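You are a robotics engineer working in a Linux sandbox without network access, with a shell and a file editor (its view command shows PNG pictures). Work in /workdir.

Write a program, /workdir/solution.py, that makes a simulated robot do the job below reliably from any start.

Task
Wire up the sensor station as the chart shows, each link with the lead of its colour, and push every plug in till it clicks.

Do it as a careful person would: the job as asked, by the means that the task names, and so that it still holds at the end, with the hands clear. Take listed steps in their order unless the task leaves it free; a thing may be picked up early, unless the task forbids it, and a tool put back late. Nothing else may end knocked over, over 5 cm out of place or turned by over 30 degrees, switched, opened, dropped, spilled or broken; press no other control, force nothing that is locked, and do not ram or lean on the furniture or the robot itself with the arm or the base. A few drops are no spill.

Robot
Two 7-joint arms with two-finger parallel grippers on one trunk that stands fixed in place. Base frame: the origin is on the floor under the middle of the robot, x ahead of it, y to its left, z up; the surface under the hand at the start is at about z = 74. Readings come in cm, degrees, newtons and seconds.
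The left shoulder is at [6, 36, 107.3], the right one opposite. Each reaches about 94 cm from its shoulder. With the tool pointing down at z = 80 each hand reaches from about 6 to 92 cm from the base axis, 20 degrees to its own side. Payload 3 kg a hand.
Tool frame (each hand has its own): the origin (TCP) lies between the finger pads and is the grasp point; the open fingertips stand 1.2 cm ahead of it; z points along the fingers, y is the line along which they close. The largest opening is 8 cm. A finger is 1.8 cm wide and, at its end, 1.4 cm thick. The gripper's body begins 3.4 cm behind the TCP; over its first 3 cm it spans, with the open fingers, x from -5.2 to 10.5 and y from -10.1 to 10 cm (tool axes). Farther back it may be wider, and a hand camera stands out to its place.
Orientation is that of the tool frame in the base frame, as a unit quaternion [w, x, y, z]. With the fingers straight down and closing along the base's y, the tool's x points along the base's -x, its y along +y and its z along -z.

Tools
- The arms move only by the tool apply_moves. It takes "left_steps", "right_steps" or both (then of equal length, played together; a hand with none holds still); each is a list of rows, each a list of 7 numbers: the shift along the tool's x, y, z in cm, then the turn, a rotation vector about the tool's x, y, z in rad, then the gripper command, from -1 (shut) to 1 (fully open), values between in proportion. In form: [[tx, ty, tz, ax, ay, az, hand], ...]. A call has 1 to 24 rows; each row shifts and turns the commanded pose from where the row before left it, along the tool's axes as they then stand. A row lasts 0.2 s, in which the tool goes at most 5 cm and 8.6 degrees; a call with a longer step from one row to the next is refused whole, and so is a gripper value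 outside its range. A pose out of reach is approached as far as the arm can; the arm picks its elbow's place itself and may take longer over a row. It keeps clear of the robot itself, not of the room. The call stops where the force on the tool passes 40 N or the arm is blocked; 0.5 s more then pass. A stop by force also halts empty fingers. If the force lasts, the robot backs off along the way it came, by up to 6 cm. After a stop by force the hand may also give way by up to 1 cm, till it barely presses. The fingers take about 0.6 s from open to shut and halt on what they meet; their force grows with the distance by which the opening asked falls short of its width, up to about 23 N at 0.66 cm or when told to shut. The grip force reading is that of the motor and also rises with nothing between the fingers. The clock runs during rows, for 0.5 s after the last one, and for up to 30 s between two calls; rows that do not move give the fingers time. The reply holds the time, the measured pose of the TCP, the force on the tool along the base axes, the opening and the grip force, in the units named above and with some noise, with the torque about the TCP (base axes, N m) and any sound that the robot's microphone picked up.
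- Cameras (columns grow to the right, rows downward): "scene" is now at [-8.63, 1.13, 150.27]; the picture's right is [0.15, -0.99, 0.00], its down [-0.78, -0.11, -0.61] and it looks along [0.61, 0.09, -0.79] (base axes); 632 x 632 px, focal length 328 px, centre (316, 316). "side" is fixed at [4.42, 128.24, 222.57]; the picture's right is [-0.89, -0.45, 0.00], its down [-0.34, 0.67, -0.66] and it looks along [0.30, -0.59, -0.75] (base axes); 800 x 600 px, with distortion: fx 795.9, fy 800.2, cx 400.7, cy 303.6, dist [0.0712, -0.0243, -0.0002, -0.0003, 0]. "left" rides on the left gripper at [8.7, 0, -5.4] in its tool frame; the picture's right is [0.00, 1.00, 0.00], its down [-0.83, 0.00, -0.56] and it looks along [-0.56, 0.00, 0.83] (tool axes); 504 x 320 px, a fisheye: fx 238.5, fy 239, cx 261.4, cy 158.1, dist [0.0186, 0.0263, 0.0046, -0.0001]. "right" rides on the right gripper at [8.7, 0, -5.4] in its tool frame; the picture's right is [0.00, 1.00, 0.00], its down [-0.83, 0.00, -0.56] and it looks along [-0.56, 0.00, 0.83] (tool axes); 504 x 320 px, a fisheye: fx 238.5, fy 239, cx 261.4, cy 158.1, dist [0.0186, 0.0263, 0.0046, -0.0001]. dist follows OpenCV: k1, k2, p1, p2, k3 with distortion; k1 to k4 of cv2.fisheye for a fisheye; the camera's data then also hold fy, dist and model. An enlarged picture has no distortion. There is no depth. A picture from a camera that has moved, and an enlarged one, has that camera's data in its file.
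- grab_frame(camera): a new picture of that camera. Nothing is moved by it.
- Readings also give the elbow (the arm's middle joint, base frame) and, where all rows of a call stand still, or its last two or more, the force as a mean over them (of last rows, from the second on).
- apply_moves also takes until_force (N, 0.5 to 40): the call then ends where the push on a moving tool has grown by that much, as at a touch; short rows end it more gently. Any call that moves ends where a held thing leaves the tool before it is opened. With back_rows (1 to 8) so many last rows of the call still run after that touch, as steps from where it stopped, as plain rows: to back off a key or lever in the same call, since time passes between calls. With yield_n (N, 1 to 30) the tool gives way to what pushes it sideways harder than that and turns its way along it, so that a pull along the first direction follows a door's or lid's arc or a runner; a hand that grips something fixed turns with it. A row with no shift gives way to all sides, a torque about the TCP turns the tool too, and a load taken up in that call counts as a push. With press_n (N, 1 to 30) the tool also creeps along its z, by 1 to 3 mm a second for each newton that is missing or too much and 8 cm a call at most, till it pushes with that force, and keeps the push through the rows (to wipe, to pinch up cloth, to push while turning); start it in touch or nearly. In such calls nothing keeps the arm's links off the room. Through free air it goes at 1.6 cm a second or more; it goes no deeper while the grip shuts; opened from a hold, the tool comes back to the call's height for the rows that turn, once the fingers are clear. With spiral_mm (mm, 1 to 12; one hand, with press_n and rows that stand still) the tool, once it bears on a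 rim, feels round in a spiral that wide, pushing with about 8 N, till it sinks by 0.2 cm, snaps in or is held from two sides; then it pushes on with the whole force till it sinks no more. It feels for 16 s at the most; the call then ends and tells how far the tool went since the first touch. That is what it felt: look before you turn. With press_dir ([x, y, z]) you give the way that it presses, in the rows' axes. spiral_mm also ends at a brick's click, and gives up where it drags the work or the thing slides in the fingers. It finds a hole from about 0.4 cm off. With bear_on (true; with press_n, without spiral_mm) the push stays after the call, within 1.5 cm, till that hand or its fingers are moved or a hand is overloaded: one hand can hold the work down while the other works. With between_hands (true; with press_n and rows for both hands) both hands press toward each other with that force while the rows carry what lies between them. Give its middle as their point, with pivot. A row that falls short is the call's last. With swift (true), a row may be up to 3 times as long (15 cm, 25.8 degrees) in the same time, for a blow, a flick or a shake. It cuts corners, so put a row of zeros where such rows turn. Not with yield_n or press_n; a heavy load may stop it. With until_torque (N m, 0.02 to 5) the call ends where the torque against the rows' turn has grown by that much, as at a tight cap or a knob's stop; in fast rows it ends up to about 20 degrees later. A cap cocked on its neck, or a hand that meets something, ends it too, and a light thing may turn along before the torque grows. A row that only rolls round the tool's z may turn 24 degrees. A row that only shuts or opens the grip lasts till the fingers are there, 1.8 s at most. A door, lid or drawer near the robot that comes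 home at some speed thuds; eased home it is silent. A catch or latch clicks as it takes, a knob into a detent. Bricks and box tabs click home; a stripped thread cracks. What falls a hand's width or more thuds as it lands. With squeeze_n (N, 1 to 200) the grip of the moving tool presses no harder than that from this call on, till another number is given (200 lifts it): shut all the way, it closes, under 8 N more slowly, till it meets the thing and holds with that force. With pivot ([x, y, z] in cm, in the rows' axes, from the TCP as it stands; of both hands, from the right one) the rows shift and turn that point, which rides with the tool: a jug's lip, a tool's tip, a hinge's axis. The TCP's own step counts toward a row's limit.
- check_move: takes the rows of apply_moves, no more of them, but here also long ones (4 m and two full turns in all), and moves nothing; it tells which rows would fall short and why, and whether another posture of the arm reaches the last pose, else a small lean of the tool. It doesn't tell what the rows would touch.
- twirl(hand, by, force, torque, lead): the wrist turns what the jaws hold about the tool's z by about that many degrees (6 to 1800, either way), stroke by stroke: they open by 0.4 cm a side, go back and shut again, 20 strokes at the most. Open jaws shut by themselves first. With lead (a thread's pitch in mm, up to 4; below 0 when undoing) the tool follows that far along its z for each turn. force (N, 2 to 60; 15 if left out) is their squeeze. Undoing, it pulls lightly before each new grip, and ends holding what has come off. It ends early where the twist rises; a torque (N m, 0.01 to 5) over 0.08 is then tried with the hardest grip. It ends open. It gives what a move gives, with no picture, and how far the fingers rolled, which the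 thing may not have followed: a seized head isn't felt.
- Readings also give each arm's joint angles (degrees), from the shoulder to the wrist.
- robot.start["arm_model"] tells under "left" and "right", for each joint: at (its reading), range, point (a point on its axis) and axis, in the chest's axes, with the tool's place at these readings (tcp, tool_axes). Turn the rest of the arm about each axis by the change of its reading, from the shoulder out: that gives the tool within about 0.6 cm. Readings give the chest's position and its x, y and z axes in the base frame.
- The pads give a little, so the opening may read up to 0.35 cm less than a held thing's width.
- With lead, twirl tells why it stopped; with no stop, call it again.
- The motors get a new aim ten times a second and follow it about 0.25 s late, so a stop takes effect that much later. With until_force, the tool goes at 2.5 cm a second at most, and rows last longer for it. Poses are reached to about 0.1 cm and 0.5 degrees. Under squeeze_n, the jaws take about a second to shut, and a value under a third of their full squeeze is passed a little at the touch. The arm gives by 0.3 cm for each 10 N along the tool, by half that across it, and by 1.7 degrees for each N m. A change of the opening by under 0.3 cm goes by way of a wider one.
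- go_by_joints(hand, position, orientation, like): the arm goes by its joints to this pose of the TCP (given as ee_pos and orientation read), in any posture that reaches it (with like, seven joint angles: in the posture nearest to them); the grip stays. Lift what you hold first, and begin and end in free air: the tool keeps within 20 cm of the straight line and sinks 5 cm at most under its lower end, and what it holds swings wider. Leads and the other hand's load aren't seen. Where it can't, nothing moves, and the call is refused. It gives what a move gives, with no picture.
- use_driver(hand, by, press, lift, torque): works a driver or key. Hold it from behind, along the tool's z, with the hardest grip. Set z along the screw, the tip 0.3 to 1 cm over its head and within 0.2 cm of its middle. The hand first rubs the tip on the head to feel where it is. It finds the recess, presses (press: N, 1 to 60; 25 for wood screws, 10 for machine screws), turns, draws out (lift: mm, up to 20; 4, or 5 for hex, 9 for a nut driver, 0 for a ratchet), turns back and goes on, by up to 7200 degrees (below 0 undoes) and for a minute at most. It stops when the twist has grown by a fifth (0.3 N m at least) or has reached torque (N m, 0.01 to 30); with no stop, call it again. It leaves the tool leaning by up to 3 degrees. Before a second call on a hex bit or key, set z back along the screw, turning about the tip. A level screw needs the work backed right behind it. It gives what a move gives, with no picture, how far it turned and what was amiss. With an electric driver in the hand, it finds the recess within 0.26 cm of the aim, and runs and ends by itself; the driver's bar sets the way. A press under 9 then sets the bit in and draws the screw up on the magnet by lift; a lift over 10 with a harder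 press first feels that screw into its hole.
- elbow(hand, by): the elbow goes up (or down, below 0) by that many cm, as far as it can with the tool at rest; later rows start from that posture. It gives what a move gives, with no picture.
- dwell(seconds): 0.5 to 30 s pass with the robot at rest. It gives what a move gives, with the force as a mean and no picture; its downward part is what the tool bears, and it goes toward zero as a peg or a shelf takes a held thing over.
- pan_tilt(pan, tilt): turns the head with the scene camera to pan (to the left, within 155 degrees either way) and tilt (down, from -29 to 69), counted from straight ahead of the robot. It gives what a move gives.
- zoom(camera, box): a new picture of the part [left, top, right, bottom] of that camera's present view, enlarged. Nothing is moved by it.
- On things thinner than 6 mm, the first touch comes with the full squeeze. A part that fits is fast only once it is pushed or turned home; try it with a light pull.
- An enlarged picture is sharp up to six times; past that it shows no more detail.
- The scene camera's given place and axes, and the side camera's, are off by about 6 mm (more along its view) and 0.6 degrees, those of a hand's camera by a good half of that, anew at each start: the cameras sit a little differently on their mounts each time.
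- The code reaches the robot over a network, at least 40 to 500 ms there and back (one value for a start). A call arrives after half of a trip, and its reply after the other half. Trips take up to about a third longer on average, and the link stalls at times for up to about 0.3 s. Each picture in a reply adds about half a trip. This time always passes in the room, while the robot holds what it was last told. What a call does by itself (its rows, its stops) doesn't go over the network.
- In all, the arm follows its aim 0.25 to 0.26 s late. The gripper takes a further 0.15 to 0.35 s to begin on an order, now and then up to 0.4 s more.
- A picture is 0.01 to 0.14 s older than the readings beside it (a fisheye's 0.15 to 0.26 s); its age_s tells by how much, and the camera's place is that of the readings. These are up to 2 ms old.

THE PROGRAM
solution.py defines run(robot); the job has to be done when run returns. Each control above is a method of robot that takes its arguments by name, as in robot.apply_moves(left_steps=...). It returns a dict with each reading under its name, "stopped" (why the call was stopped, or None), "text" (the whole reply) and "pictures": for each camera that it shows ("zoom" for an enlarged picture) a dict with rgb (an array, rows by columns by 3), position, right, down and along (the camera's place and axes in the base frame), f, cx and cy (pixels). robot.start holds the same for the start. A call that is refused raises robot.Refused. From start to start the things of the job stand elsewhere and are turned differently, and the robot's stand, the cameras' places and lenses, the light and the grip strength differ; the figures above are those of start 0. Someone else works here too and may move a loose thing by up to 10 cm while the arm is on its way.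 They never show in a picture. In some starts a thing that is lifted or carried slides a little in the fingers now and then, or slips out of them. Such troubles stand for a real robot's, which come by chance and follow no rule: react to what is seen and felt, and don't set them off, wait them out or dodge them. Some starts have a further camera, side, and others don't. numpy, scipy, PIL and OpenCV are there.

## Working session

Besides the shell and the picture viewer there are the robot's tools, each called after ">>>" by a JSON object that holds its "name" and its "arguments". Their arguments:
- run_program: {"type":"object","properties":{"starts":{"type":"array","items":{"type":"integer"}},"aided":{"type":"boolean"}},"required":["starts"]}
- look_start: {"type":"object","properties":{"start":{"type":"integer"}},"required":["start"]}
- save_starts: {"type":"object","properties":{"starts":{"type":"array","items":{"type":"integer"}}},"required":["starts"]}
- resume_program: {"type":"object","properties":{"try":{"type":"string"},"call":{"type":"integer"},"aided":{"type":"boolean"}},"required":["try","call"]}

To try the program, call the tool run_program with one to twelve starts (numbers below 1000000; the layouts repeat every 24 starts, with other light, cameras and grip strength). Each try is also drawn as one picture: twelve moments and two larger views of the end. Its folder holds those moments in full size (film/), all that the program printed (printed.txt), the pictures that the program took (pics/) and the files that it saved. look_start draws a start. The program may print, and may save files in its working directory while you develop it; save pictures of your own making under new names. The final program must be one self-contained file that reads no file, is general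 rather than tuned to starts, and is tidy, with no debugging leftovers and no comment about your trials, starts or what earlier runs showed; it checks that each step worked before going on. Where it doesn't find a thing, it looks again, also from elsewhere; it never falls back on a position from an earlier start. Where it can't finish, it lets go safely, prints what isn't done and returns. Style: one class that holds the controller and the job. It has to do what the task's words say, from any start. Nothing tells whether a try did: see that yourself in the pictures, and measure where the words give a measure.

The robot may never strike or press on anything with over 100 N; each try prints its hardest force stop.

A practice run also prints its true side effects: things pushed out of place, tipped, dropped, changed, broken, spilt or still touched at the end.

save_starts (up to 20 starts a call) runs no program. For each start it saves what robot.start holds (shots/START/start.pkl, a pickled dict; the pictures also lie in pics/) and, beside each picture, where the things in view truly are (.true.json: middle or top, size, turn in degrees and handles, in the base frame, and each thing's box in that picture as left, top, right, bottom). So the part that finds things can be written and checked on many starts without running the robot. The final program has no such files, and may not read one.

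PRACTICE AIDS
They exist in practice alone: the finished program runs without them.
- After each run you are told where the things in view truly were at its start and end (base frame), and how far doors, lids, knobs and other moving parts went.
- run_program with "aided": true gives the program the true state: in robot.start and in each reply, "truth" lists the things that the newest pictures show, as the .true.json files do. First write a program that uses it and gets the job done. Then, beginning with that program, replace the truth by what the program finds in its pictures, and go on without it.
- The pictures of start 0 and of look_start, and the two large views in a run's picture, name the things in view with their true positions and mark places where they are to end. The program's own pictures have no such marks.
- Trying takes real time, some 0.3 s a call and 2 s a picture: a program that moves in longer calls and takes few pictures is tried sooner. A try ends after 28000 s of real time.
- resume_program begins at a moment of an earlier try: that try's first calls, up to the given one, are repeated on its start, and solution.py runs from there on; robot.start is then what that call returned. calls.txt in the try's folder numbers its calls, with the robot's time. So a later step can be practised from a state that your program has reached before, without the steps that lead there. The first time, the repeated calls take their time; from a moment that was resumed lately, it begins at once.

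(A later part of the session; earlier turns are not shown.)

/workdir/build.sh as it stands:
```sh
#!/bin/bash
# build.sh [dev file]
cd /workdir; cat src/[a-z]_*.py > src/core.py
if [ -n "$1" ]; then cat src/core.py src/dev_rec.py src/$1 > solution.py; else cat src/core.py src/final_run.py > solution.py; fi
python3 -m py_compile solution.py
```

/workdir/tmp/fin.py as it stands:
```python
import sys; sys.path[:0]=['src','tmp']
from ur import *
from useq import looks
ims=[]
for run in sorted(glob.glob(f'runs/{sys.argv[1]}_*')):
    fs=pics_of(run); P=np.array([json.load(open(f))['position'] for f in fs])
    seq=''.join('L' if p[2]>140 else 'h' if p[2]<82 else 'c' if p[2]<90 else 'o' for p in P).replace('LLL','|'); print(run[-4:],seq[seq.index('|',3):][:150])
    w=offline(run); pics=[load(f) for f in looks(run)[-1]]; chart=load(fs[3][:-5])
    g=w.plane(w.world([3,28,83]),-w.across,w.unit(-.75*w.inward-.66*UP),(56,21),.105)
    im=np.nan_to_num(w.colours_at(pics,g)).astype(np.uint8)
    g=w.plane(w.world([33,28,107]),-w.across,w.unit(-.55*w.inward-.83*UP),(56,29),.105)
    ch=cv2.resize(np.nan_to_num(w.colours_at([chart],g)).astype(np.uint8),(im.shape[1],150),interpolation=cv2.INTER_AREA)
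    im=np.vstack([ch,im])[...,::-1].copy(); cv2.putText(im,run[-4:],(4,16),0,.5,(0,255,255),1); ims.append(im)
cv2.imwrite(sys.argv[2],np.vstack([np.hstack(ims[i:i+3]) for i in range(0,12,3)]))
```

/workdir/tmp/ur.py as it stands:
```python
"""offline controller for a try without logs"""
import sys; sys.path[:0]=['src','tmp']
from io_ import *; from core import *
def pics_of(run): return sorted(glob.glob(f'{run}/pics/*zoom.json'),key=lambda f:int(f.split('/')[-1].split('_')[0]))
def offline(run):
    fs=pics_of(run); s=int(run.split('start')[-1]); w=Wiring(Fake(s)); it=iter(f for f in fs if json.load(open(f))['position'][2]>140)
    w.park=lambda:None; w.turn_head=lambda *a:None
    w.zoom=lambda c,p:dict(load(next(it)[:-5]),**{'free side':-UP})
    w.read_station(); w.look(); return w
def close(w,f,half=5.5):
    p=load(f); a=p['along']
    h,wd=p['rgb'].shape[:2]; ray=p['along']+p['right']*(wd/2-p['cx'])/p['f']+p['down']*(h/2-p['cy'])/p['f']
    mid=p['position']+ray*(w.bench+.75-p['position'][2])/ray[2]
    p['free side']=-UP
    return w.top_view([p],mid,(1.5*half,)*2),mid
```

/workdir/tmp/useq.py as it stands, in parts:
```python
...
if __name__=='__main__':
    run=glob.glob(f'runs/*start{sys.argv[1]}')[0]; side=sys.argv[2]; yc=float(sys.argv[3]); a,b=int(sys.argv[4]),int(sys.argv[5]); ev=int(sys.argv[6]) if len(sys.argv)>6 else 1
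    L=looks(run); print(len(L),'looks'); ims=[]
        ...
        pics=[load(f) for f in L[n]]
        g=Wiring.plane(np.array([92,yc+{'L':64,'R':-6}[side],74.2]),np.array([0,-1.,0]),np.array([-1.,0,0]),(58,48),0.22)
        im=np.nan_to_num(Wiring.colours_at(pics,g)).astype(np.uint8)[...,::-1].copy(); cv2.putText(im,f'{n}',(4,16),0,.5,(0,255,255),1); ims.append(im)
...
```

>>> {"name": "run_program", "arguments": {"starts": [12000,12001,12004,12009,12024,12025,12028,12033,12048,12049,12052,12057], "aided": true}}

```text
start 12000: the program ran to its end; ended at 88 s after 58 calls; force stops 0; side effects: none; picture: runs/037_start12000/film.png
truly, at the start (base frame, cm): orange lead middle [53.9, 57.6, 74.2]; orange plug middle [67.6, 58.3, 74.7], turned 84.0 degrees; orange plug middle [67.1, 54.0, 74.7], turned 84.0 degrees; grey lead middle [69.8, 42.9, 74.3]; grey plug middle [81.8, 49.5, 74.7], turned 110.0 degrees; grey plug middle [83.3, 45.4, 74.7], turned 109.0 degrees; purple lead middle [70.2, -26.0, 74.3]; purple plug middle [82.1, -19.1, 74.7], turned 113.0 degrees; purple plug middle [83.7, -23.1, 74.7], turned 110.0 degrees; green lead middle [61.5, -34.7, 74.3]; green plug middle [74.8, -32.6, 74.7], turned 94.0 degrees; green plug middle [75.0, -34.1, 74.7], turned 97.0 degrees
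truly, at the end (base frame, cm): orange lead middle [53.9, 57.6, 74.2]; orange plug middle [67.6, 58.3, 74.7], turned 84.0 degrees; orange plug middle [67.1, 54.0, 74.7], turned 84.0 degrees; grey lead middle [69.8, 42.9, 74.3]; grey plug middle [81.8, 49.5, 74.7], turned 110.0 degrees; grey plug middle [83.3, 45.4, 74.7], turned 109.0 degrees; purple lead middle [70.2, -26.0, 74.3]; purple plug middle [82.1, -19.1, 74.7], turned 113.0 degrees; purple plug middle [83.7, -23.1, 74.7], turned 110.0 degrees; green lead middle [61.5, -34.7, 74.3]; green plug middle [74.8, -32.6, 74.7], turned 94.0 degrees; green plug middle [75.0, -34.1, 74.7], turned 97.0 degrees; wiring chart middle [94.4, 10.0, 95.3], turned -90.0 degrees; two-way radio middle [114.0, -40.0, 83.2], turned -75.0 degrees
True err0.12 R210 | held0 | 0.98 0.95 close 0.97/0 | 0.98 0.98 close 0.98/0 | 0.98 | 0.89 0.84 close 0.84/0

start 12001: the program ran to its end; ended at 71 s after 58 calls; force stops 0; side effects: none; picture: runs/037_start12001/film.png
truly, at the start (base frame, cm): orange lead middle [58.2, 46.6, 74.3]; orange plug middle [71.8, 48.6, 74.7], turned 89.0 degrees; orange plug middle [71.7, 44.2, 74.7], turned 89.0 degrees; grey lead middle [79.6, 29.4, 74.3]; grey plug middle [92.0, 33.5, 74.7], turned 111.0 degrees; grey plug middle [93.6, 29.4, 74.7], turned 111.0 degrees; purple lead middle [58.5, -36.4, 74.3]; purple plug middle [71.6, -32.3, 74.7], turned 98.0 degrees; purple plug middle [72.2, -36.7, 74.7], turned 98.0 degrees; green lead middle [67.5, -48.9, 74.3]; green plug middle [79.5, -42.2, 74.7], turned 110.0 degrees; green plug middle [81.0, -46.4, 74.7], turned 110.0 degrees
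truly, at the end (base frame, cm): orange lead middle [58.2, 46.6, 74.3]; orange plug middle [71.8, 48.6, 74.7], turned 89.0 degrees; orange plug middle [71.7, 44.2, 74.7], turned 89.0 degrees; grey lead middle [79.6, 29.4, 74.3]; grey plug middle [92.0, 33.5, 74.7], turned 111.0 degrees; grey plug middle [93.6, 29.4, 74.7], turned 111.0 degrees; purple lead middle [58.5, -36.4, 74.3]; purple plug middle [71.6, -32.3, 74.7], turned 98.0 degrees; purple plug middle [72.2, -36.7, 74.7], turned 98.0 degrees; green lead middle [67.5, -48.9, 74.3]; green plug middle [79.5, -42.2, 74.7], turned 110.0 degrees; green plug middle [81.0, -46.4, 74.7], turned 110.0 degrees; two-way radio middle [114.0, -50.0, 83.2], turned -75.0 degrees
True err0.14 R204 | held0 | 0.98 0.96 close 0.98/1 | 0.99 0.99 | 0.99 0.98 close 0.97/1 | 1.00 0.99 close 0.97/2

start 12004: the program ran to its end; ended at 83 s after 55 calls; force stops 0; side effects: none; picture: runs/037_start12004/film.png
truly, at the start (base frame, cm): orange lead middle [61.0, 59.8, 74.3]; orange plug middle [73.7, 54.5, 74.7], turned 58.0 degrees; orange plug middle [71.3, 50.7, 74.7], turned 58.0 degrees; grey lead middle [66.9, 34.4, 74.3]; grey plug middle [80.2, 38.2, 74.7], turned 97.0 degrees; grey plug middle [80.7, 33.8, 74.7], turned 97.0 degrees; purple lead middle [76.8, -28.2, 74.3]; purple plug middle [90.1, -24.8, 74.7], turned 95.0 degrees; purple plug middle [90.5, -29.2, 74.7], turned 95.0 degrees; green lead middle [64.5, -41.4, 74.3]; green plug middle [76.5, -34.7, 74.7], turned 110.0 degrees; green plug middle [78.0, -38.8, 74.7], turned 110.0 degrees; wiring chart middle [94.6, 5.3, 95.3], turned -90.0 degrees
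truly, at the end (base frame, cm): orange lead middle [61.0, 59.8, 74.3]; orange plug middle [73.7, 54.5, 74.7], turned 58.0 degrees; orange plug middle [71.3, 50.7, 74.7], turned 58.0 degrees; grey lead middle [66.9, 34.4, 74.3]; grey plug middle [80.2, 38.2, 74.7], turned 97.0 degrees; grey plug middle [80.7, 33.8, 74.7], turned 97.0 degrees; purple lead middle [76.8, -28.2, 74.3]; purple plug middle [90.1, -24.8, 74.7], turned 95.0 degrees; purple plug middle [90.5, -29.2, 74.7], turned 95.0 degrees; green lead middle [64.5, -41.4, 74.3]; green plug middle [76.5, -34.7, 74.7], turned 110.0 degrees; green plug middle [78.0, -38.8, 74.7], turned 110.0 degrees; two-way radio middle [114.0, -45.0, 83.2], turned -75.0 degrees; wiring chart middle [94.6, 5.3, 95.3], turned -90.0 degrees
True err0.19 R189 | held0 | 0.98 0.96 close 0.98/-0 | 0.96 | 0.98 0.89 | 1.00 0.99 close 0.98/1

start 12009: the program ran to its end; ended at 89 s after 58 calls; force stops 0; side effects: none; picture: runs/037_start12009/film.png
truly, at the start (base frame, cm): orange lead middle [60.8, 55.9, 74.3]; orange plug middle [74.6, 55.0, 74.7], turned 77.0 degrees; orange plug middle [73.6, 50.7, 74.7], turned 77.0 degrees; grey lead middle [72.7, 46.4, 74.3]; grey plug middle [86.2, 43.4, 74.7], turned 64.0 degrees; grey plug middle [84.3, 39.4, 74.7], turned 64.0 degrees; purple lead middle [78.3, -20.9, 74.3]; purple plug middle [92.0, -21.9, 74.7], turned 77.0 degrees; purple plug middle [91.0, -26.2, 74.7], turned 77.0 degrees; green lead middle [62.9, -37.7, 74.3]; green plug middle [75.1, -31.5, 74.7], turned 107.0 degrees; green plug middle [76.5, -35.7, 74.7], turned 107.0 degrees; wiring chart middle [95.1, 10.6, 95.3], turned -89.0 degrees
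truly, at the end (base frame, cm): orange lead middle [60.8, 55.9, 74.3]; orange plug middle [74.6, 55.0, 74.7], turned 77.0 degrees; orange plug middle [73.6, 50.7, 74.7], turned 77.0 degrees; grey lead middle [72.7, 46.4, 74.3]; grey plug middle [86.2, 43.4, 74.7], turned 64.0 degrees; grey plug middle [84.3, 39.4, 74.7], turned 64.0 degrees; purple lead middle [78.3, -20.9, 74.3]; purple plug middle [92.0, -21.9, 74.7], turned 77.0 degrees; purple plug middle [91.0, -26.2, 74.7], turned 77.0 degrees; green lead middle [62.9, -37.7, 74.3]; green plug middle [75.1, -31.5, 74.7], turned 107.0 degrees; green plug middle [76.5, -35.7, 74.7], turned 107.0 degrees; wiring chart middle [95.1, 10.6, 95.3], turned -89.0 degrees; two-way radio middle [114.0, -40.0, 83.2], turned -75.0 degrees
True err0.20 R192 | held0 | 0.98 0.98 close 0.98/-1 | 1.00 close 0.98/-1 | 0.98 0.98 | 1.00 0.99 close 0.97/1

start 12024: the program ran to its end; ended at 72 s after 58 calls; force stops 0; side effects: none; picture: runs/037_start12024/film.png
truly, at the start (base frame, cm): orange lead middle [53.9, 57.6, 74.2]; orange plug middle [67.6, 58.2, 74.7], turned 84.0 degrees; orange plug middle [67.1, 54.0, 74.7], turned 84.0 degrees; grey lead middle [69.8, 42.9, 74.3]; grey plug middle [81.8, 49.5, 74.7], turned 110.0 degrees; grey plug middle [83.3, 45.3, 74.7], turned 109.0 degrees; purple lead middle [70.2, -26.0, 74.3]; purple plug middle [82.1, -19.1, 74.7], turned 113.0 degrees; purple plug middle [83.7, -23.1, 74.7], turned 110.0 degrees; green lead middle [61.5, -34.7, 74.3]; green plug middle [74.8, -32.6, 74.7], turned 94.0 degrees; green plug middle [75.0, -34.2, 74.7], turned 97.0 degrees; wiring chart middle [94.4, 10.0, 95.3], turned -90.0 degrees
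truly, at the end (base frame, cm): orange lead middle [53.9, 57.6, 74.2]; orange plug middle [67.6, 58.2, 74.7], turned 84.0 degrees; orange plug middle [67.1, 54.0, 74.7], turned 84.0 degrees; grey lead middle [69.8, 42.9, 74.3]; grey plug middle [81.8, 49.5, 74.7], turned 110.0 degrees; grey plug middle [83.3, 45.3, 74.7], turned 109.0 degrees; purple lead middle [70.2, -26.0, 74.3]; purple plug middle [82.1, -19.1, 74.7], turned 113.0 degrees; purple plug middle [83.7, -23.1, 74.7], turned 110.0 degrees; green lead middle [61.5, -34.7, 74.3]; green plug middle [74.8, -32.6, 74.7], turned 94.0 degrees; green plug middle [75.0, -34.2, 74.7], turned 97.0 degrees; two-way radio middle [114.0, -40.0, 83.2], turned -75.0 degrees; wiring chart middle [94.4, 10.0, 95.3], turned -90.0 degrees
True err0.17 R221 | held0 | 0.96 0.93 close 0.97/0 | 0.99 0.99 close 1.00/0 | 0.99 | 0.90 0.84 close 0.87/-0

start 12025: the program ran to its end; ended at 81 s after 55 calls; force stops 0; side effects: none; picture: runs/037_start12025/film.png
truly, at the start (base frame, cm): orange lead middle [58.2, 46.6, 74.3]; orange plug middle [71.8, 48.6, 74.7], turned 89.0 degrees; orange plug middle [71.8, 44.2, 74.7], turned 89.0 degrees; grey lead middle [79.6, 29.3, 74.3]; grey plug middle [92.1, 33.5, 74.7], turned 111.0 degrees; grey plug middle [93.6, 29.3, 74.7], turned 111.0 degrees; purple lead middle [58.4, -36.4, 74.3]; purple plug middle [71.6, -32.3, 74.7], turned 98.0 degrees; purple plug middle [72.2, -36.7, 74.7], turned 98.0 degrees; green lead middle [67.5, -49.0, 74.3]; green plug middle [79.5, -42.3, 74.7], turned 110.0 degrees; green plug middle [81.0, -46.4, 74.7], turned 110.0 degrees; wiring chart middle [94.4, 0.0, 95.3], turned -90.0 degrees
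truly, at the end (base frame, cm): orange lead middle [58.2, 46.6, 74.3]; orange plug middle [71.8, 48.6, 74.7], turned 89.0 degrees; orange plug middle [71.8, 44.2, 74.7], turned 89.0 degrees; grey lead middle [79.6, 29.3, 74.3]; grey plug middle [92.1, 33.5, 74.7], turned 111.0 degrees; grey plug middle [93.6, 29.3, 74.7], turned 111.0 degrees; purple lead middle [58.4, -36.4, 74.3]; purple plug middle [71.6, -32.3, 74.7], turned 98.0 degrees; purple plug middle [72.2, -36.7, 74.7], turned 98.0 degrees; green lead middle [67.5, -49.0, 74.3]; green plug middle [79.5, -42.3, 74.7], turned 110.0 degrees; green plug middle [81.0, -46.4, 74.7], turned 110.0 degrees; two-way radio middle [114.0, -50.0, 83.2], turned -75.0 degrees
True err0.16 R197 | held0 | 0.98 0.97 close 0.97/0 | 0.99 0.96 | 0.98 0.98 | 0.99 0.99 close 0.97/2

start 12028: the program ran to its end; ended at 59 s after 54 calls; force stops 0; side effects: none; picture: runs/037_start12028/film.png
truly, at the start (base frame, cm): orange lead middle [61.0, 59.8, 74.3]; orange plug middle [73.7, 54.5, 74.7], turned 58.0 degrees; orange plug middle [71.3, 50.8, 74.7], turned 58.0 degrees; grey lead middle [66.9, 34.4, 74.3]; grey plug middle [80.1, 38.3, 74.7], turned 97.0 degrees; grey plug middle [80.7, 33.9, 74.7], turned 97.0 degrees; purple lead middle [76.8, -28.2, 74.3]; purple plug middle [90.1, -24.7, 74.7], turned 95.0 degrees; purple plug middle [90.5, -29.1, 74.7], turned 95.0 degrees; green lead middle [64.5, -41.3, 74.3]; green plug middle [76.5, -34.6, 74.7], turned 110.0 degrees; green plug middle [78.0, -38.8, 74.7], turned 110.0 degrees; wiring chart middle [94.6, 5.3, 95.3], turned -90.0 degrees
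truly, at the end (base frame, cm): orange lead middle [61.0, 59.8, 74.3]; orange plug middle [73.7, 54.5, 74.7], turned 58.0 degrees; orange plug middle [71.3, 50.8, 74.7], turned 58.0 degrees; grey lead middle [66.9, 34.4, 74.3]; grey plug middle [80.1, 38.3, 74.7], turned 97.0 degrees; grey plug middle [80.7, 33.9, 74.7], turned 97.0 degrees; purple lead middle [76.8, -28.2, 74.3]; purple plug middle [90.1, -24.7, 74.7], turned 95.0 degrees; purple plug middle [90.5, -29.1, 74.7], turned 95.0 degrees; green lead middle [64.5, -41.3, 74.3]; green plug middle [76.5, -34.6, 74.7], turned 110.0 degrees; green plug middle [78.0, -38.8, 74.7], turned 110.0 degrees; two-way radio middle [114.0, -45.0, 83.2], turned -75.0 degrees; wiring chart middle [94.6, 5.3, 95.3], turned -90.0 degrees
True err0.18 R211 | held0 | 0.98 0.98 close 0.98/0 | 1.00 | 0.99 0.97 | 1.00 1.00 close 0.99/0

start 12033: the program ran to its end; ended at 67 s after 55 calls; force stops 0; side effects: none; picture: runs/037_start12033/film.png
truly, at the start (base frame, cm): orange lead middle [60.9, 55.9, 74.3]; orange plug middle [74.6, 55.0, 74.7], turned 77.0 degrees; orange plug middle [73.6, 50.7, 74.7], turned 77.0 degrees; grey lead middle [72.7, 46.4, 74.3]; grey plug middle [86.2, 43.3, 74.7], turned 64.0 degrees; grey plug middle [84.3, 39.4, 74.7], turned 64.0 degrees; purple lead middle [78.3, -20.9, 74.3]; purple plug middle [92.0, -21.9, 74.7], turned 77.0 degrees; purple plug middle [91.0, -26.2, 74.7], turned 77.0 degrees; green lead middle [62.8, -37.7, 74.3]; green plug middle [75.1, -31.6, 74.7], turned 107.0 degrees; green plug middle [76.4, -35.8, 74.7], turned 107.0 degrees
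truly, at the end (base frame, cm): orange lead middle [60.9, 55.9, 74.3]; orange plug middle [74.6, 55.0, 74.7], turned 77.0 degrees; orange plug middle [73.6, 50.7, 74.7], turned 77.0 degrees; grey lead middle [72.7, 46.4, 74.3]; grey plug middle [86.2, 43.3, 74.7], turned 64.0 degrees; grey plug middle [84.3, 39.4, 74.7], turned 64.0 degrees; purple lead middle [78.3, -20.9, 74.3]; purple plug middle [92.0, -21.9, 74.7], turned 77.0 degrees; purple plug middle [91.0, -26.2, 74.7], turned 77.0 degrees; green lead middle [62.8, -37.7, 74.3]; green plug middle [75.1, -31.6, 74.7], turned 107.0 degrees; green plug middle [76.4, -35.8, 74.7], turned 107.0 degrees; two-way radio middle [114.0, -40.0, 83.2], turned -75.0 degrees
True err0.18 R233 | held0 | 0.99 0.99 close 0.99/-1 | 1.00 | 0.99 0.98 | 1.00 0.99 close 0.98/1

start 12048: the program ran to its end; ended at 68 s after 58 calls; force stops 0; side effects: none; picture: runs/037_start12048/film.png
truly, at the start (base frame, cm): orange lead middle [53.9, 57.6, 74.2]; orange plug middle [67.6, 58.2, 74.7], turned 84.0 degrees; orange plug middle [67.1, 54.0, 74.7], turned 84.0 degrees; grey lead middle [69.8, 42.9, 74.3]; grey plug middle [81.8, 49.5, 74.7], turned 110.0 degrees; grey plug middle [83.3, 45.3, 74.7], turned 109.0 degrees; purple lead middle [70.2, -26.0, 74.3]; purple plug middle [82.1, -19.1, 74.7], turned 113.0 degrees; purple plug middle [83.7, -23.1, 74.7], turned 110.0 degrees; green lead middle [61.5, -34.7, 74.3]; green plug middle [74.8, -32.6, 74.7], turned 94.0 degrees; green plug middle [75.0, -34.2, 74.7], turned 97.0 degrees; wiring chart middle [94.4, 10.0, 95.3], turned -90.0 degrees
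truly, at the end (base frame, cm): orange lead middle [53.9, 57.6, 74.2]; orange plug middle [67.6, 58.2, 74.7], turned 84.0 degrees; orange plug middle [67.1, 54.0, 74.7], turned 84.0 degrees; grey lead middle [69.8, 42.9, 74.3]; grey plug middle [81.8, 49.5, 74.7], turned 110.0 degrees; grey plug middle [83.3, 45.3, 74.7], turned 109.0 degrees; purple lead middle [70.2, -26.0, 74.3]; purple plug middle [82.1, -19.1, 74.7], turned 113.0 degrees; purple plug middle [83.7, -23.1, 74.7], turned 110.0 degrees; green lead middle [61.5, -34.7, 74.3]; green plug middle [74.8, -32.6, 74.7], turned 94.0 degrees; green plug middle [75.0, -34.2, 74.7], turned 97.0 degrees; two-way radio middle [114.0, -40.0, 83.2], turned -75.0 degrees; wiring chart middle [94.4, 10.0, 95.3], turned -90.0 degrees
True err0.14 R237 | held0 | 0.99 0.99 close 1.00/-1 | 1.00 0.99 close 1.00/-0 | 0.99 | 0.90 0.86 close 0.85/1

start 12049: the program ran to its end; ended at 68 s after 58 calls; force stops 0; side effects: none; picture: runs/037_start12049/film.png
truly, at the start (base frame, cm): orange lead middle [58.2, 46.6, 74.3]; orange plug middle [71.8, 48.6, 74.7], turned 89.0 degrees; orange plug middle [71.8, 44.2, 74.7], turned 89.0 degrees; grey lead middle [79.6, 29.3, 74.3]; grey plug middle [92.1, 33.5, 74.7], turned 111.0 degrees; grey plug middle [93.6, 29.3, 74.7], turned 111.0 degrees; purple lead middle [58.4, -36.4, 74.3]; purple plug middle [71.6, -32.3, 74.7], turned 98.0 degrees; purple plug middle [72.2, -36.7, 74.7], turned 98.0 degrees; green lead middle [67.5, -49.0, 74.3]; green plug middle [79.5, -42.3, 74.7], turned 110.0 degrees; green plug middle [81.0, -46.4, 74.7], turned 110.0 degrees; wiring chart middle [94.4, 0.0, 95.3], turned -90.0 degrees
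truly, at the end (base frame, cm): orange lead middle [58.2, 46.6, 74.3]; orange plug middle [71.8, 48.6, 74.7], turned 89.0 degrees; orange plug middle [71.8, 44.2, 74.7], turned 89.0 degrees; grey lead middle [79.6, 29.3, 74.3]; grey plug middle [92.1, 33.5, 74.7], turned 111.0 degrees; grey plug middle [93.6, 29.3, 74.7], turned 111.0 degrees; purple lead middle [58.4, -36.4, 74.3]; purple plug middle [71.6, -32.3, 74.7], turned 98.0 degrees; purple plug middle [72.2, -36.7, 74.7], turned 98.0 degrees; green lead middle [67.5, -49.0, 74.3]; green plug middle [79.5, -42.3, 74.7], turned 110.0 degrees; green plug middle [81.0, -46.4, 74.7], turned 110.0 degrees; two-way radio middle [114.0, -50.0, 83.2], turned -75.0 degrees
True err0.12 R193 | held0 | 0.99 0.98 close 0.99/-0 | 1.00 0.96 | 0.99 0.99 close 0.97/1 | 1.00 1.00 close 0.99/1

start 12052: the program ran to its end; ended at 61 s after 55 calls; force stops 0; side effects: none; picture: runs/037_start12052/film.png
truly, at the start (base frame, cm): orange lead middle [61.0, 59.8, 74.3]; orange plug middle [73.7, 54.5, 74.7], turned 58.0 degrees; orange plug middle [71.3, 50.7, 74.7], turned 58.0 degrees; grey lead middle [66.9, 34.4, 74.3]; grey plug middle [80.2, 38.2, 74.7], turned 97.0 degrees; grey plug middle [80.7, 33.8, 74.7], turned 97.0 degrees; purple lead middle [76.8, -28.2, 74.3]; purple plug middle [90.1, -24.8, 74.7], turned 95.0 degrees; purple plug middle [90.5, -29.2, 74.7], turned 95.0 degrees; green lead middle [64.5, -41.4, 74.3]; green plug middle [76.5, -34.7, 74.7], turned 110.0 degrees; green plug middle [78.0, -38.8, 74.7], turned 110.0 degrees
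truly, at the end (base frame, cm): orange lead middle [61.0, 59.8, 74.3]; orange plug middle [73.7, 54.5, 74.7], turned 58.0 degrees; orange plug middle [71.3, 50.7, 74.7], turned 58.0 degrees; grey lead middle [66.9, 34.4, 74.3]; grey plug middle [80.2, 38.2, 74.7], turned 97.0 degrees; grey plug middle [80.7, 33.8, 74.7], turned 97.0 degrees; purple lead middle [76.8, -28.2, 74.3]; purple plug middle [90.1, -24.8, 74.7], turned 95.0 degrees; purple plug middle [90.5, -29.2, 74.7], turned 95.0 degrees; green lead middle [64.5, -41.4, 74.3]; green plug middle [76.5, -34.7, 74.7], turned 110.0 degrees; green plug middle [78.0, -38.8, 74.7], turned 110.0 degrees; two-way radio middle [114.0, -45.0, 83.2], turned -75.0 degrees
True err0.22 R221 | held0 | 0.99 0.97 close 0.99/-2 | 1.00 | 0.99 0.91 | 1.00 1.00 close 0.98/2

start 12057: the program ran to its end; ended at 72 s after 55 calls; force stops 0; side effects: none; picture: runs/037_start12057/film.png
truly, at the start (base frame, cm): orange lead middle [60.8, 55.9, 74.3]; orange plug middle [74.6, 55.0, 74.7], turned 77.0 degrees; orange plug middle [73.6, 50.7, 74.7], turned 77.0 degrees; grey lead middle [72.7, 46.4, 74.3]; grey plug middle [86.2, 43.4, 74.7], turned 64.0 degrees; grey plug middle [84.3, 39.4, 74.7], turned 64.0 degrees; purple lead middle [78.3, -20.9, 74.3]; purple plug middle [92.0, -21.9, 74.7], turned 77.0 degrees; purple plug middle [91.0, -26.2, 74.7], turned 77.0 degrees; green lead middle [62.9, -37.7, 74.3]; green plug middle [75.1, -31.5, 74.7], turned 107.0 degrees; green plug middle [76.5, -35.7, 74.7], turned 107.0 degrees
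truly, at the end (base frame, cm): orange lead middle [60.8, 55.9, 74.3]; orange plug middle [74.6, 55.0, 74.7], turned 77.0 degrees; orange plug middle [73.6, 50.7, 74.7], turned 77.0 degrees; grey lead middle [72.7, 46.4, 74.3]; grey plug middle [86.2, 43.4, 74.7], turned 64.0 degrees; grey plug middle [84.3, 39.4, 74.7], turned 64.0 degrees; purple lead middle [78.3, -20.9, 74.3]; purple plug middle [92.0, -21.9, 74.7], turned 77.0 degrees; purple plug middle [91.0, -26.2, 74.7], turned 77.0 degrees; green lead middle [62.9, -37.7, 74.3]; green plug middle [75.1, -31.5, 74.7], turned 107.0 degrees; green plug middle [76.5, -35.7, 74.7], turned 107.0 degrees; two-way radio middle [114.0, -40.0, 83.2], turned -75.0 degrees
True err0.20 R203 | held0 | 0.98 0.97 close 0.98/-0 | 0.98 | 0.99 0.98 | 0.99 0.99 close 0.98/1
```

```bash
cd /workdir && ./build.sh && cmp solution.py solution_037.bak && echo final
```

```text
final
```

>>> {"name": "run_program", "arguments": {"starts": [9613,9617,14410,14411,14412,14414,14415,14416,14418,14419,14420,14423]}}

```text
start 9613: the program ran to its end; ended at 4122 s after 1557 calls; force stops 6, the hardest at 48 N; side effects: none; picture: runs/038_start9613/film.png
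truly, at the start (base frame, cm): orange lead middle [76.0, 55.8, 74.3]; orange plug middle [87.9, 60.2, 74.7], turned 118.0 degrees; orange plug middle [90.0, 56.3, 74.7], turned 118.0 degrees; grey lead middle [66.2, 50.7, 74.3]; grey plug middle [79.9, 50.0, 74.7], turned 78.0 degrees; grey plug middle [79.0, 45.7, 74.7], turned 78.0 degrees; purple lead middle [57.2, -14.5, 74.3]; purple plug middle [70.7, -11.8, 74.7], turned 91.0 degrees; purple plug middle [70.8, -16.1, 74.7], turned 92.0 degrees; green lead middle [76.2, -18.7, 74.3]; green plug middle [90.1, -17.4, 74.7], turned 68.0 degrees; green plug middle [88.5, -21.5, 74.7], turned 68.0 degrees
truly, at the end (base frame, cm): orange lead middle [52.2, 36.1, 65.3]; orange plug middle [49.1, 35.5, 44.0], turned -104.0 degrees; orange plug middle [67.3, 38.0, 78.0], turned -90.0 degrees; grey lead middle [60.0, 19.4, 77.0]; grey plug middle [67.3, 22.8, 77.9], turned 88.0 degrees; grey plug middle [67.3, 30.5, 78.0], turned -90.0 degrees; purple lead middle [62.1, 11.0, 77.2]; purple plug middle [67.3, -0.5, 78.0], turned -90.0 degrees; purple plug middle [67.3, 7.2, 78.0], turned 90.0 degrees; green lead middle [58.0, 4.5, 75.7]; green plug middle [67.3, -8.0, 78.0], turned 90.0 degrees; green plug middle [67.3, 12.4, 78.0], turned -90.0 degrees
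Not done: the plugs would not go in. Links of the chart not wired, counted from the top: [1].

start 9617: the program ran to its end; ended at 848 s after 352 calls; force stops 0; side effects: none; picture: runs/038_start9617/film.png
truly, at the start (base frame, cm): orange lead middle [55.0, 63.9, 74.2]; orange plug middle [69.0, 63.5, 74.7], turned 83.0 degrees; orange plug middle [67.7, 59.5, 74.7], turned 79.0 degrees; grey lead middle [57.8, 57.6, 74.3]; grey plug middle [70.6, 53.0, 74.7], turned 61.0 degrees; grey plug middle [68.6, 49.1, 74.7], turned 58.0 degrees; purple lead middle [62.3, -15.7, 74.3]; purple plug middle [74.9, -10.0, 74.7], turned 105.0 degrees; purple plug middle [76.0, -14.3, 74.7], turned 105.0 degrees; green lead middle [75.6, -32.0, 74.3]; green plug middle [86.1, -23.3, 74.7], turned 120.0 degrees; green plug middle [88.4, -27.1, 74.7], turned 120.0 degrees
truly, at the end (base frame, cm): orange lead middle [56.3, 32.4, 76.3]; orange plug middle [67.3, 43.0, 78.0], turned 90.0 degrees; orange plug middle [67.3, 22.6, 78.1], turned -90.0 degrees; grey lead middle [54.8, 32.2, 76.4]; grey plug middle [67.3, 27.8, 78.1], turned -94.0 degrees; grey plug middle [67.3, 35.5, 78.0], turned -90.0 degrees; purple lead middle [58.3, 14.3, 77.0]; purple plug middle [67.3, 4.5, 78.0], turned -90.0 degrees; purple plug middle [67.3, 12.2, 78.0], turned 90.0 degrees; green lead middle [56.8, 7.1, 77.5]; green plug middle [67.3, 17.4, 78.0], turned -90.0 degrees; green plug middle [67.3, -3.0, 78.0], turned 90.0 degrees
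The station is wired as the chart shows; every plug has clicked.

start 14410: the program ran to its end; ended at 692 s after 284 calls; force stops 0; side effects: none; picture: runs/038_start14410/film.png
truly, at the start (base frame, cm): orange lead middle [58.6, 53.3, 74.3]; orange plug middle [72.4, 53.6, 74.7], turned 82.0 degrees; orange plug middle [71.7, 49.3, 74.7], turned 82.0 degrees; grey lead middle [75.8, 40.7, 74.3]; grey plug middle [88.4, 45.7, 74.7], turned 107.0 degrees; grey plug middle [89.7, 41.5, 74.7], turned 107.0 degrees; purple lead middle [80.4, -14.1, 77.4]; purple plug middle [90.3, -21.2, 74.7], turned 56.0 degrees; purple plug middle [87.8, -24.9, 74.7], turned 56.0 degrees; green lead middle [59.8, -28.5, 74.3]; green plug middle [72.5, -33.6, 74.7], turned 59.0 degrees; green plug middle [70.3, -37.4, 74.7], turned 59.0 degrees
truly, at the end (base frame, cm): orange lead middle [56.2, 22.6, 76.9]; orange plug middle [67.3, 33.0, 78.0], turned 90.0 degrees; orange plug middle [67.3, 12.6, 78.0], turned -90.0 degrees; grey lead middle [55.0, 21.3, 75.3]; grey plug middle [67.3, 25.5, 78.0], turned 90.0 degrees; grey plug middle [67.3, 17.8, 78.0], turned -90.0 degrees; purple lead middle [55.2, -1.4, 75.2]; purple plug middle [67.3, -5.5, 77.9], turned -89.0 degrees; purple plug middle [67.3, 2.2, 78.0], turned 92.0 degrees; green lead middle [56.7, -2.7, 77.9]; green plug middle [67.3, 7.4, 78.1], turned -90.0 degrees; green plug middle [67.3, -13.0, 78.0], turned 90.0 degrees
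The station is wired as the chart shows; every plug has clicked.

start 14411: the program ran to its end; ended at 823 s after 351 calls; force stops 0; side effects: none; picture: runs/038_start14411/film.png
truly, at the start (base frame, cm): orange lead middle [78.8, 41.1, 74.3]; orange plug middle [90.0, 42.4, 74.7], turned 118.0 degrees; orange plug middle [92.1, 38.5, 74.7], turned 118.0 degrees; grey lead middle [60.5, 40.7, 74.3]; grey plug middle [74.2, 40.1, 74.7], turned 78.0 degrees; grey plug middle [73.3, 35.8, 74.7], turned 78.0 degrees; purple lead middle [59.9, -29.3, 74.3]; purple plug middle [72.9, -24.9, 74.7], turned 99.0 degrees; purple plug middle [73.6, -29.2, 74.7], turned 99.0 degrees; green lead middle [56.6, -44.2, 74.3]; green plug middle [69.8, -40.6, 74.7], turned 96.0 degrees; green plug middle [70.3, -44.9, 74.7], turned 96.0 degrees; wiring chart middle [94.4, 5.5, 95.3], turned -89.0 degrees
truly, at the end (base frame, cm): orange lead middle [57.2, 16.8, 77.1]; orange plug middle [67.3, 7.6, 78.0], turned 90.0 degrees; orange plug middle [67.3, 28.0, 78.0], turned -91.0 degrees; grey lead middle [54.8, 14.8, 76.0]; grey plug middle [67.3, 12.8, 78.1], turned -98.0 degrees; grey plug middle [67.3, 20.5, 78.0], turned -90.0 degrees; purple lead middle [59.7, 0.0, 76.5]; purple plug middle [67.3, -10.5, 77.9], turned -90.0 degrees; purple plug middle [67.3, -2.8, 78.0], turned 90.0 degrees; green lead middle [56.4, -7.5, 75.8]; green plug middle [67.3, 2.4, 78.0], turned 89.0 degrees; green plug middle [67.3, -18.0, 78.0], turned 90.0 degrees
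The station is wired as the chart shows; every plug has clicked.

start 14412: the program ran to its end; ended at 888 s after 358 calls; force stops 0; side effects: none; picture: runs/038_start14412/film.png
truly, at the start (base frame, cm): orange lead middle [60.5, 50.4, 74.3]; orange plug middle [71.5, 58.7, 74.7], turned 118.0 degrees; orange plug middle [73.6, 54.8, 74.7], turned 118.0 degrees; grey lead middle [57.9, 35.7, 74.3]; grey plug middle [70.3, 41.6, 74.7], turned 107.0 degrees; grey plug middle [71.6, 37.4, 74.7], turned 106.0 degrees; purple lead middle [61.1, -19.2, 74.3]; purple plug middle [74.5, -22.4, 74.7], turned 67.0 degrees; purple plug middle [72.8, -26.5, 74.7], turned 67.0 degrees; green lead middle [72.5, -42.0, 74.3]; green plug middle [82.5, -32.6, 74.7], turned 124.0 degrees; green plug middle [85.0, -36.3, 74.7], turned 124.0 degrees
truly, at the end (base frame, cm): orange lead middle [56.3, 22.4, 76.4]; orange plug middle [67.2, 33.0, 78.0], turned 91.0 degrees; orange plug middle [67.3, 12.6, 77.9], turned -104.0 degrees; grey lead middle [58.9, 15.6, 76.7]; grey plug middle [67.3, 17.8, 78.1], turned 90.0 degrees; grey plug middle [67.3, 25.5, 77.9], turned -89.0 degrees; purple lead middle [54.5, -1.5, 75.3]; purple plug middle [67.3, -5.5, 78.0], turned -89.0 degrees; purple plug middle [67.3, 2.2, 78.0], turned -90.0 degrees; green lead middle [58.2, 0.4, 77.5]; green plug middle [67.3, 7.5, 78.0], turned -90.0 degrees; green plug middle [67.3, -13.0, 78.0], turned 90.0 degrees
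The station is wired as the chart shows; every plug has clicked.

start 14414: the program ran to its end; ended at 766 s after 338 calls; force stops 0; side effects: none; picture: runs/038_start14414/film.png
truly, at the start (base frame, cm): orange lead middle [63.0, 57.4, 74.3]; orange plug middle [76.5, 60.1, 74.7], turned 92.0 degrees; orange plug middle [76.6, 55.7, 74.7], turned 92.0 degrees; grey lead middle [78.9, 41.5, 74.3]; grey plug middle [92.5, 43.0, 74.7], turned 87.0 degrees; grey plug middle [92.3, 38.6, 74.7], turned 87.0 degrees; purple lead middle [78.9, -17.9, 76.0]; purple plug middle [91.3, -13.1, 74.7], turned 96.0 degrees; purple plug middle [91.8, -17.4, 74.7], turned 96.0 degrees; green lead middle [60.5, -29.1, 74.3]; green plug middle [73.1, -34.4, 74.7], turned 58.0 degrees; green plug middle [70.8, -38.2, 74.7], turned 58.0 degrees
truly, at the end (base frame, cm): orange lead middle [56.5, 22.2, 76.2]; orange plug middle [67.3, 33.0, 78.0], turned 91.0 degrees; orange plug middle [67.3, 12.6, 78.1], turned 80.0 degrees; grey lead middle [54.8, 22.4, 75.8]; grey plug middle [67.3, 17.8, 78.1], turned 89.0 degrees; grey plug middle [67.3, 25.5, 78.0], turned -90.0 degrees; purple lead middle [55.2, -0.2, 75.3]; purple plug middle [67.3, -5.5, 77.9], turned -92.0 degrees; purple plug middle [67.3, 2.2, 77.9], turned 89.0 degrees; green lead middle [56.3, -2.7, 76.3]; green plug middle [67.3, 7.4, 78.0], turned -90.0 degrees; green plug middle [67.3, -13.0, 78.1], turned 90.0 degrees
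The station is wired as the chart shows; every plug has clicked.

start 14415: the program ran to its end; ended at 978 s after 401 calls; force stops 0; side effects: none; picture: runs/038_start14415/film.png
truly, at the start (base frame, cm): orange lead middle [59.1, 49.2, 74.4]; orange plug middle [72.5, 53.6, 74.7], turned 99.0 degrees; orange plug middle [72.5, 48.7, 74.8], turned 101.0 degrees; grey lead middle [73.5, 48.1, 74.3]; grey plug middle [87.2, 47.2, 74.7], turned 81.0 degrees; grey plug middle [86.3, 43.2, 74.7], turned 78.0 degrees; purple lead middle [55.0, -22.5, 74.2]; purple plug middle [68.3, -18.8, 74.7], turned 96.0 degrees; purple plug middle [68.8, -23.1, 74.7], turned 96.0 degrees; green lead middle [77.8, -32.2, 74.3]; green plug middle [89.7, -25.2, 74.7], turned 111.0 degrees; green plug middle [91.3, -29.4, 74.7], turned 111.0 degrees
truly, at the end (base frame, cm): orange lead middle [57.3, 21.8, 75.9]; orange plug middle [67.3, 12.6, 78.0], turned -90.0 degrees; orange plug middle [67.3, 33.0, 78.0], turned -90.0 degrees; grey lead middle [55.0, 19.4, 76.0]; grey plug middle [67.3, 17.8, 78.0], turned 90.0 degrees; grey plug middle [67.3, 25.5, 77.9], turned -90.0 degrees; purple lead middle [54.8, -1.5, 75.5]; purple plug middle [67.3, 2.2, 78.0], turned -91.0 degrees; purple plug middle [67.3, -5.5, 78.0], turned 90.0 degrees; green lead middle [58.5, -1.6, 76.4]; green plug middle [67.3, -13.0, 78.0], turned -90.0 degrees; green plug middle [67.3, 7.4, 78.0], turned 88.0 degrees
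The station is wired as the chart shows; every plug has clicked.

start 14416: the program ran to its end; ended at 1234 s after 505 calls; force stops 0; side effects: none; picture: runs/038_start14416/film.png
truly, at the start (base frame, cm): orange lead middle [76.5, 48.5, 74.3]; orange plug middle [88.9, 54.6, 74.7], turned 109.0 degrees; orange plug middle [90.0, 50.3, 74.7], turned 103.0 degrees; grey lead middle [77.6, 39.8, 74.3]; grey plug middle [91.1, 42.5, 74.7], turned 93.0 degrees; purple lead middle [72.1, -20.0, 74.3]; purple plug middle [85.8, -19.0, 74.7], turned 85.0 degrees; purple plug middle [85.4, -23.4, 74.7], turned 85.0 degrees; green lead middle [57.9, -35.8, 74.3]; green plug middle [69.8, -29.0, 74.7], turned 110.0 degrees; green plug middle [71.4, -33.2, 74.7], turned 110.0 degrees; wiring chart middle [94.4, 10.0, 95.3], turned -90.0 degrees
truly, at the end (base frame, cm): orange lead middle [56.7, 22.3, 77.6]; orange plug middle [67.3, 12.6, 78.0], turned 91.0 degrees; orange plug middle [67.3, 33.0, 78.0], turned -90.0 degrees; grey lead middle [54.3, 21.3, 76.5]; grey plug middle [67.3, 25.5, 78.0], turned 90.0 degrees; grey plug middle [67.3, 17.8, 78.0], turned -90.0 degrees; purple lead middle [56.0, 2.7, 76.7]; purple plug middle [67.3, -5.5, 78.0], turned -90.0 degrees; purple plug middle [67.3, 2.2, 78.0], turned -90.0 degrees; green lead middle [56.7, -2.8, 76.1]; green plug middle [67.3, 7.4, 78.0], turned -90.0 degrees; green plug middle [67.3, -13.0, 77.9], turned -88.0 degrees
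The station is wired as the chart shows; every plug has clicked.

start 14418: the program ran to its end; ended at 1019 s after 405 calls; force stops 0; side effects: none; picture: runs/038_start14418/film.png
truly, at the start (base frame, cm): orange lead middle [55.0, 68.7, 74.2]; orange plug middle [68.2, 64.8, 74.7], turned 64.0 degrees; orange plug middle [66.3, 60.9, 74.7], turned 64.0 degrees; grey lead middle [64.8, 57.7, 74.3]; grey plug middle [78.0, 53.6, 74.7], turned 59.0 degrees; grey plug middle [75.8, 49.8, 74.7], turned 59.0 degrees; purple lead middle [58.8, -7.7, 74.3]; purple plug middle [71.9, -11.7, 74.7], turned 64.0 degrees; purple plug middle [70.0, -15.6, 74.7], turned 64.0 degrees; green lead middle [75.9, -16.2, 74.3]; green plug middle [88.0, -11.4, 74.7], turned 64.0 degrees; green plug middle [86.1, -15.4, 74.7], turned 64.0 degrees
truly, at the end (base frame, cm): orange lead middle [59.1, 31.4, 76.1]; orange plug middle [67.3, 22.6, 78.0], turned 90.0 degrees; orange plug middle [67.3, 43.0, 78.0], turned -90.0 degrees; grey lead middle [59.0, 25.5, 76.6]; grey plug middle [67.3, 27.8, 78.1], turned 88.0 degrees; grey plug middle [67.3, 35.5, 78.0], turned -89.0 degrees; purple lead middle [59.6, 14.8, 76.6]; purple plug middle [67.3, 4.5, 77.9], turned -90.0 degrees; purple plug middle [67.3, 12.2, 78.0], turned 90.0 degrees; green lead middle [64.0, 10.8, 78.2]; green plug middle [67.3, 17.4, 78.0], turned -90.0 degrees; green plug middle [67.3, -3.0, 78.0], turned 90.0 degrees
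The station is wired as the chart shows; every plug has clicked.

start 14419: the program ran to its end; ended at 1083 s after 439 calls; force stops 0; side effects: none; picture: runs/038_start14419/film.png
truly, at the start (base frame, cm): orange lead middle [59.2, 46.5, 74.3]; orange plug middle [68.7, 56.4, 74.7], turned 127.0 degrees; orange plug middle [71.4, 52.9, 74.7], turned 127.0 degrees; grey lead middle [78.7, 40.7, 74.3]; grey plug middle [92.4, 42.3, 74.7], turned 88.0 degrees; grey plug middle [92.2, 37.9, 74.7], turned 87.0 degrees; purple lead middle [75.2, -28.1, 74.4]; purple plug middle [86.8, -20.4, 74.7], turned 112.0 degrees; purple plug middle [88.3, -24.5, 74.7], turned 118.0 degrees; green lead middle [75.6, -35.1, 74.6]; green plug middle [89.3, -34.2, 74.7], turned -85.0 degrees; green plug middle [88.3, -38.3, 74.8], turned -107.0 degrees; wiring chart middle [95.2, 10.5, 95.3], turned -90.0 degrees
truly, at the end (base frame, cm): orange lead middle [56.2, 22.7, 76.4]; orange plug middle [67.3, 33.0, 78.0], turned 90.0 degrees; orange plug middle [67.3, 12.6, 78.0], turned -92.0 degrees; grey lead middle [54.8, 21.1, 75.5]; grey plug middle [67.3, 17.8, 78.0], turned 90.0 degrees; grey plug middle [67.3, 25.5, 78.0], turned -90.0 degrees; purple lead middle [55.2, 0.2, 75.6]; purple plug middle [67.3, -5.5, 78.0], turned -89.0 degrees; purple plug middle [67.3, 2.2, 78.0], turned 90.0 degrees; green lead middle [55.6, -0.2, 76.2]; green plug middle [67.3, 7.4, 77.9], turned -80.0 degrees; green plug middle [67.3, -13.0, 78.0], turned 90.0 degrees
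The station is wired as the chart shows; every plug has clicked.

start 14420: the program ran to its end; ended at 2045 s after 804 calls; force stops 0; side effects: none; picture: runs/038_start14420/film.png
truly, at the start (base frame, cm): orange lead middle [81.7, 43.6, 74.3]; orange plug middle [92.7, 41.9, 74.7], turned 105.0 degrees; orange plug middle [93.9, 37.6, 74.7], turned 105.0 degrees; grey lead middle [64.5, 38.9, 74.3]; grey plug middle [77.8, 42.7, 74.7], turned 97.0 degrees; grey plug middle [78.3, 38.3, 74.7], turned 97.0 degrees; purple lead middle [70.4, -24.0, 74.3]; purple plug middle [83.2, -19.0, 74.7], turned 102.0 degrees; purple plug middle [84.1, -23.4, 74.7], turned 102.0 degrees; green lead middle [60.6, -37.4, 74.3]; green plug middle [73.6, -32.9, 74.7], turned 100.0 degrees; green plug middle [74.3, -37.3, 74.7], turned 100.0 degrees
truly, at the end (base frame, cm): orange lead middle [65.0, 21.2, 78.7]; orange plug middle [67.3, 33.0, 78.0], turned 90.0 degrees; orange plug middle [67.3, 12.6, 78.0], turned -89.0 degrees; grey lead middle [55.6, 19.0, 76.1]; grey plug middle [67.3, 17.8, 78.0], turned 90.0 degrees; grey plug middle [67.3, 25.5, 78.0], turned -89.0 degrees; purple lead middle [55.5, 1.0, 76.5]; purple plug middle [67.3, -5.5, 78.1], turned -90.0 degrees; purple plug middle [67.3, 2.2, 77.9], turned 89.0 degrees; green lead middle [56.3, -2.7, 76.4]; green plug middle [67.3, 7.4, 78.0], turned 90.0 degrees; green plug middle [67.3, -13.0, 78.0], turned 90.0 degrees
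The station is wired as the chart shows; every plug has clicked.

start 14423: the program ran to its end; ended at 893 s after 382 calls; force stops 0; side effects: none; picture: runs/038_start14423/film.png
truly, at the start (base frame, cm): orange lead middle [60.3, 50.2, 74.3]; orange plug middle [72.8, 44.5, 74.7], turned 57.0 degrees; orange plug middle [70.4, 40.9, 74.7], turned 57.0 degrees; grey lead middle [62.2, 32.4, 74.3]; grey plug middle [75.9, 31.9, 74.7], turned 79.0 degrees; grey plug middle [75.1, 27.6, 74.7], turned 79.0 degrees; purple lead middle [65.7, -33.9, 74.3]; purple plug middle [79.0, -30.7, 74.7], turned 94.0 degrees; purple plug middle [79.4, -35.1, 74.7], turned 94.0 degrees; green lead middle [80.1, -37.2, 74.3]; green plug middle [93.8, -36.8, 74.7], turned 56.0 degrees; green plug middle [91.4, -40.5, 74.7], turned 56.0 degrees
truly, at the end (base frame, cm): orange lead middle [61.1, 12.7, 76.0]; orange plug middle [72.3, 23.0, 77.9], turned 90.0 degrees; orange plug middle [72.3, 2.6, 78.0], turned -90.0 degrees; grey lead middle [59.9, 10.3, 75.8]; grey plug middle [72.3, 7.8, 78.1], turned 91.0 degrees; grey plug middle [72.3, 15.5, 78.0], turned -90.0 degrees; purple lead middle [59.9, -10.7, 75.6]; purple plug middle [72.4, -7.8, 78.0], turned 90.0 degrees; purple plug middle [72.3, -15.5, 78.1], turned 90.0 degrees; green lead middle [64.4, -9.3, 77.7]; green plug middle [72.3, -23.0, 78.0], turned 90.0 degrees; green plug middle [72.3, -2.5, 78.0], turned -91.0 degrees
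The station is wired as the chart shows; every plug has clicked.
```

```bash
cd /workdir && python3 tmp/fin.py 038 tmp/b.png | grep -E '9613|4420'; python3 - <<'E'
import cv2
im=cv2.imread('/workdir/tmp/b.png'); cv2.imwrite('/workdir/tmp/b.png',cv2.resize(im,None,fx=.85,fy=.85,interpolation=cv2.INTER_AREA))
E
python3 tmp/useq.py 9613 L 15 0 1 >/dev/null; sed -i "s#glob.glob(f'runs/\*start{sys.argv\[1\]}')\[0\]#sorted(glob.glob(f'runs/*start{sys.argv[1]}'))[-1]#; s#{'L':64,#{'L':54,#" tmp/useq.py; python3 tmp/useq.py 9613 L 15 0 60 2
```

```text
4420 |c|ch|ch|c|ch|ch|c|c|c|ch|ch|c|c|c|c|c|c|c|c|c|c|c|c|c|c|ch|h|h|h|ch|
9613 |c|ch|ch|c|c|ch|ch|ch|chhh|chhh|chhh|chhh|chhh|chhh|c|h|h|ch|ch|ch|h|h|ch|h|h|hhh|h|h|chhh|||||||h|chhh|chhh|chhh|h|h|h|h|ch|h|h|h|h|h|ch|h|h|||||||h
59 looks
```

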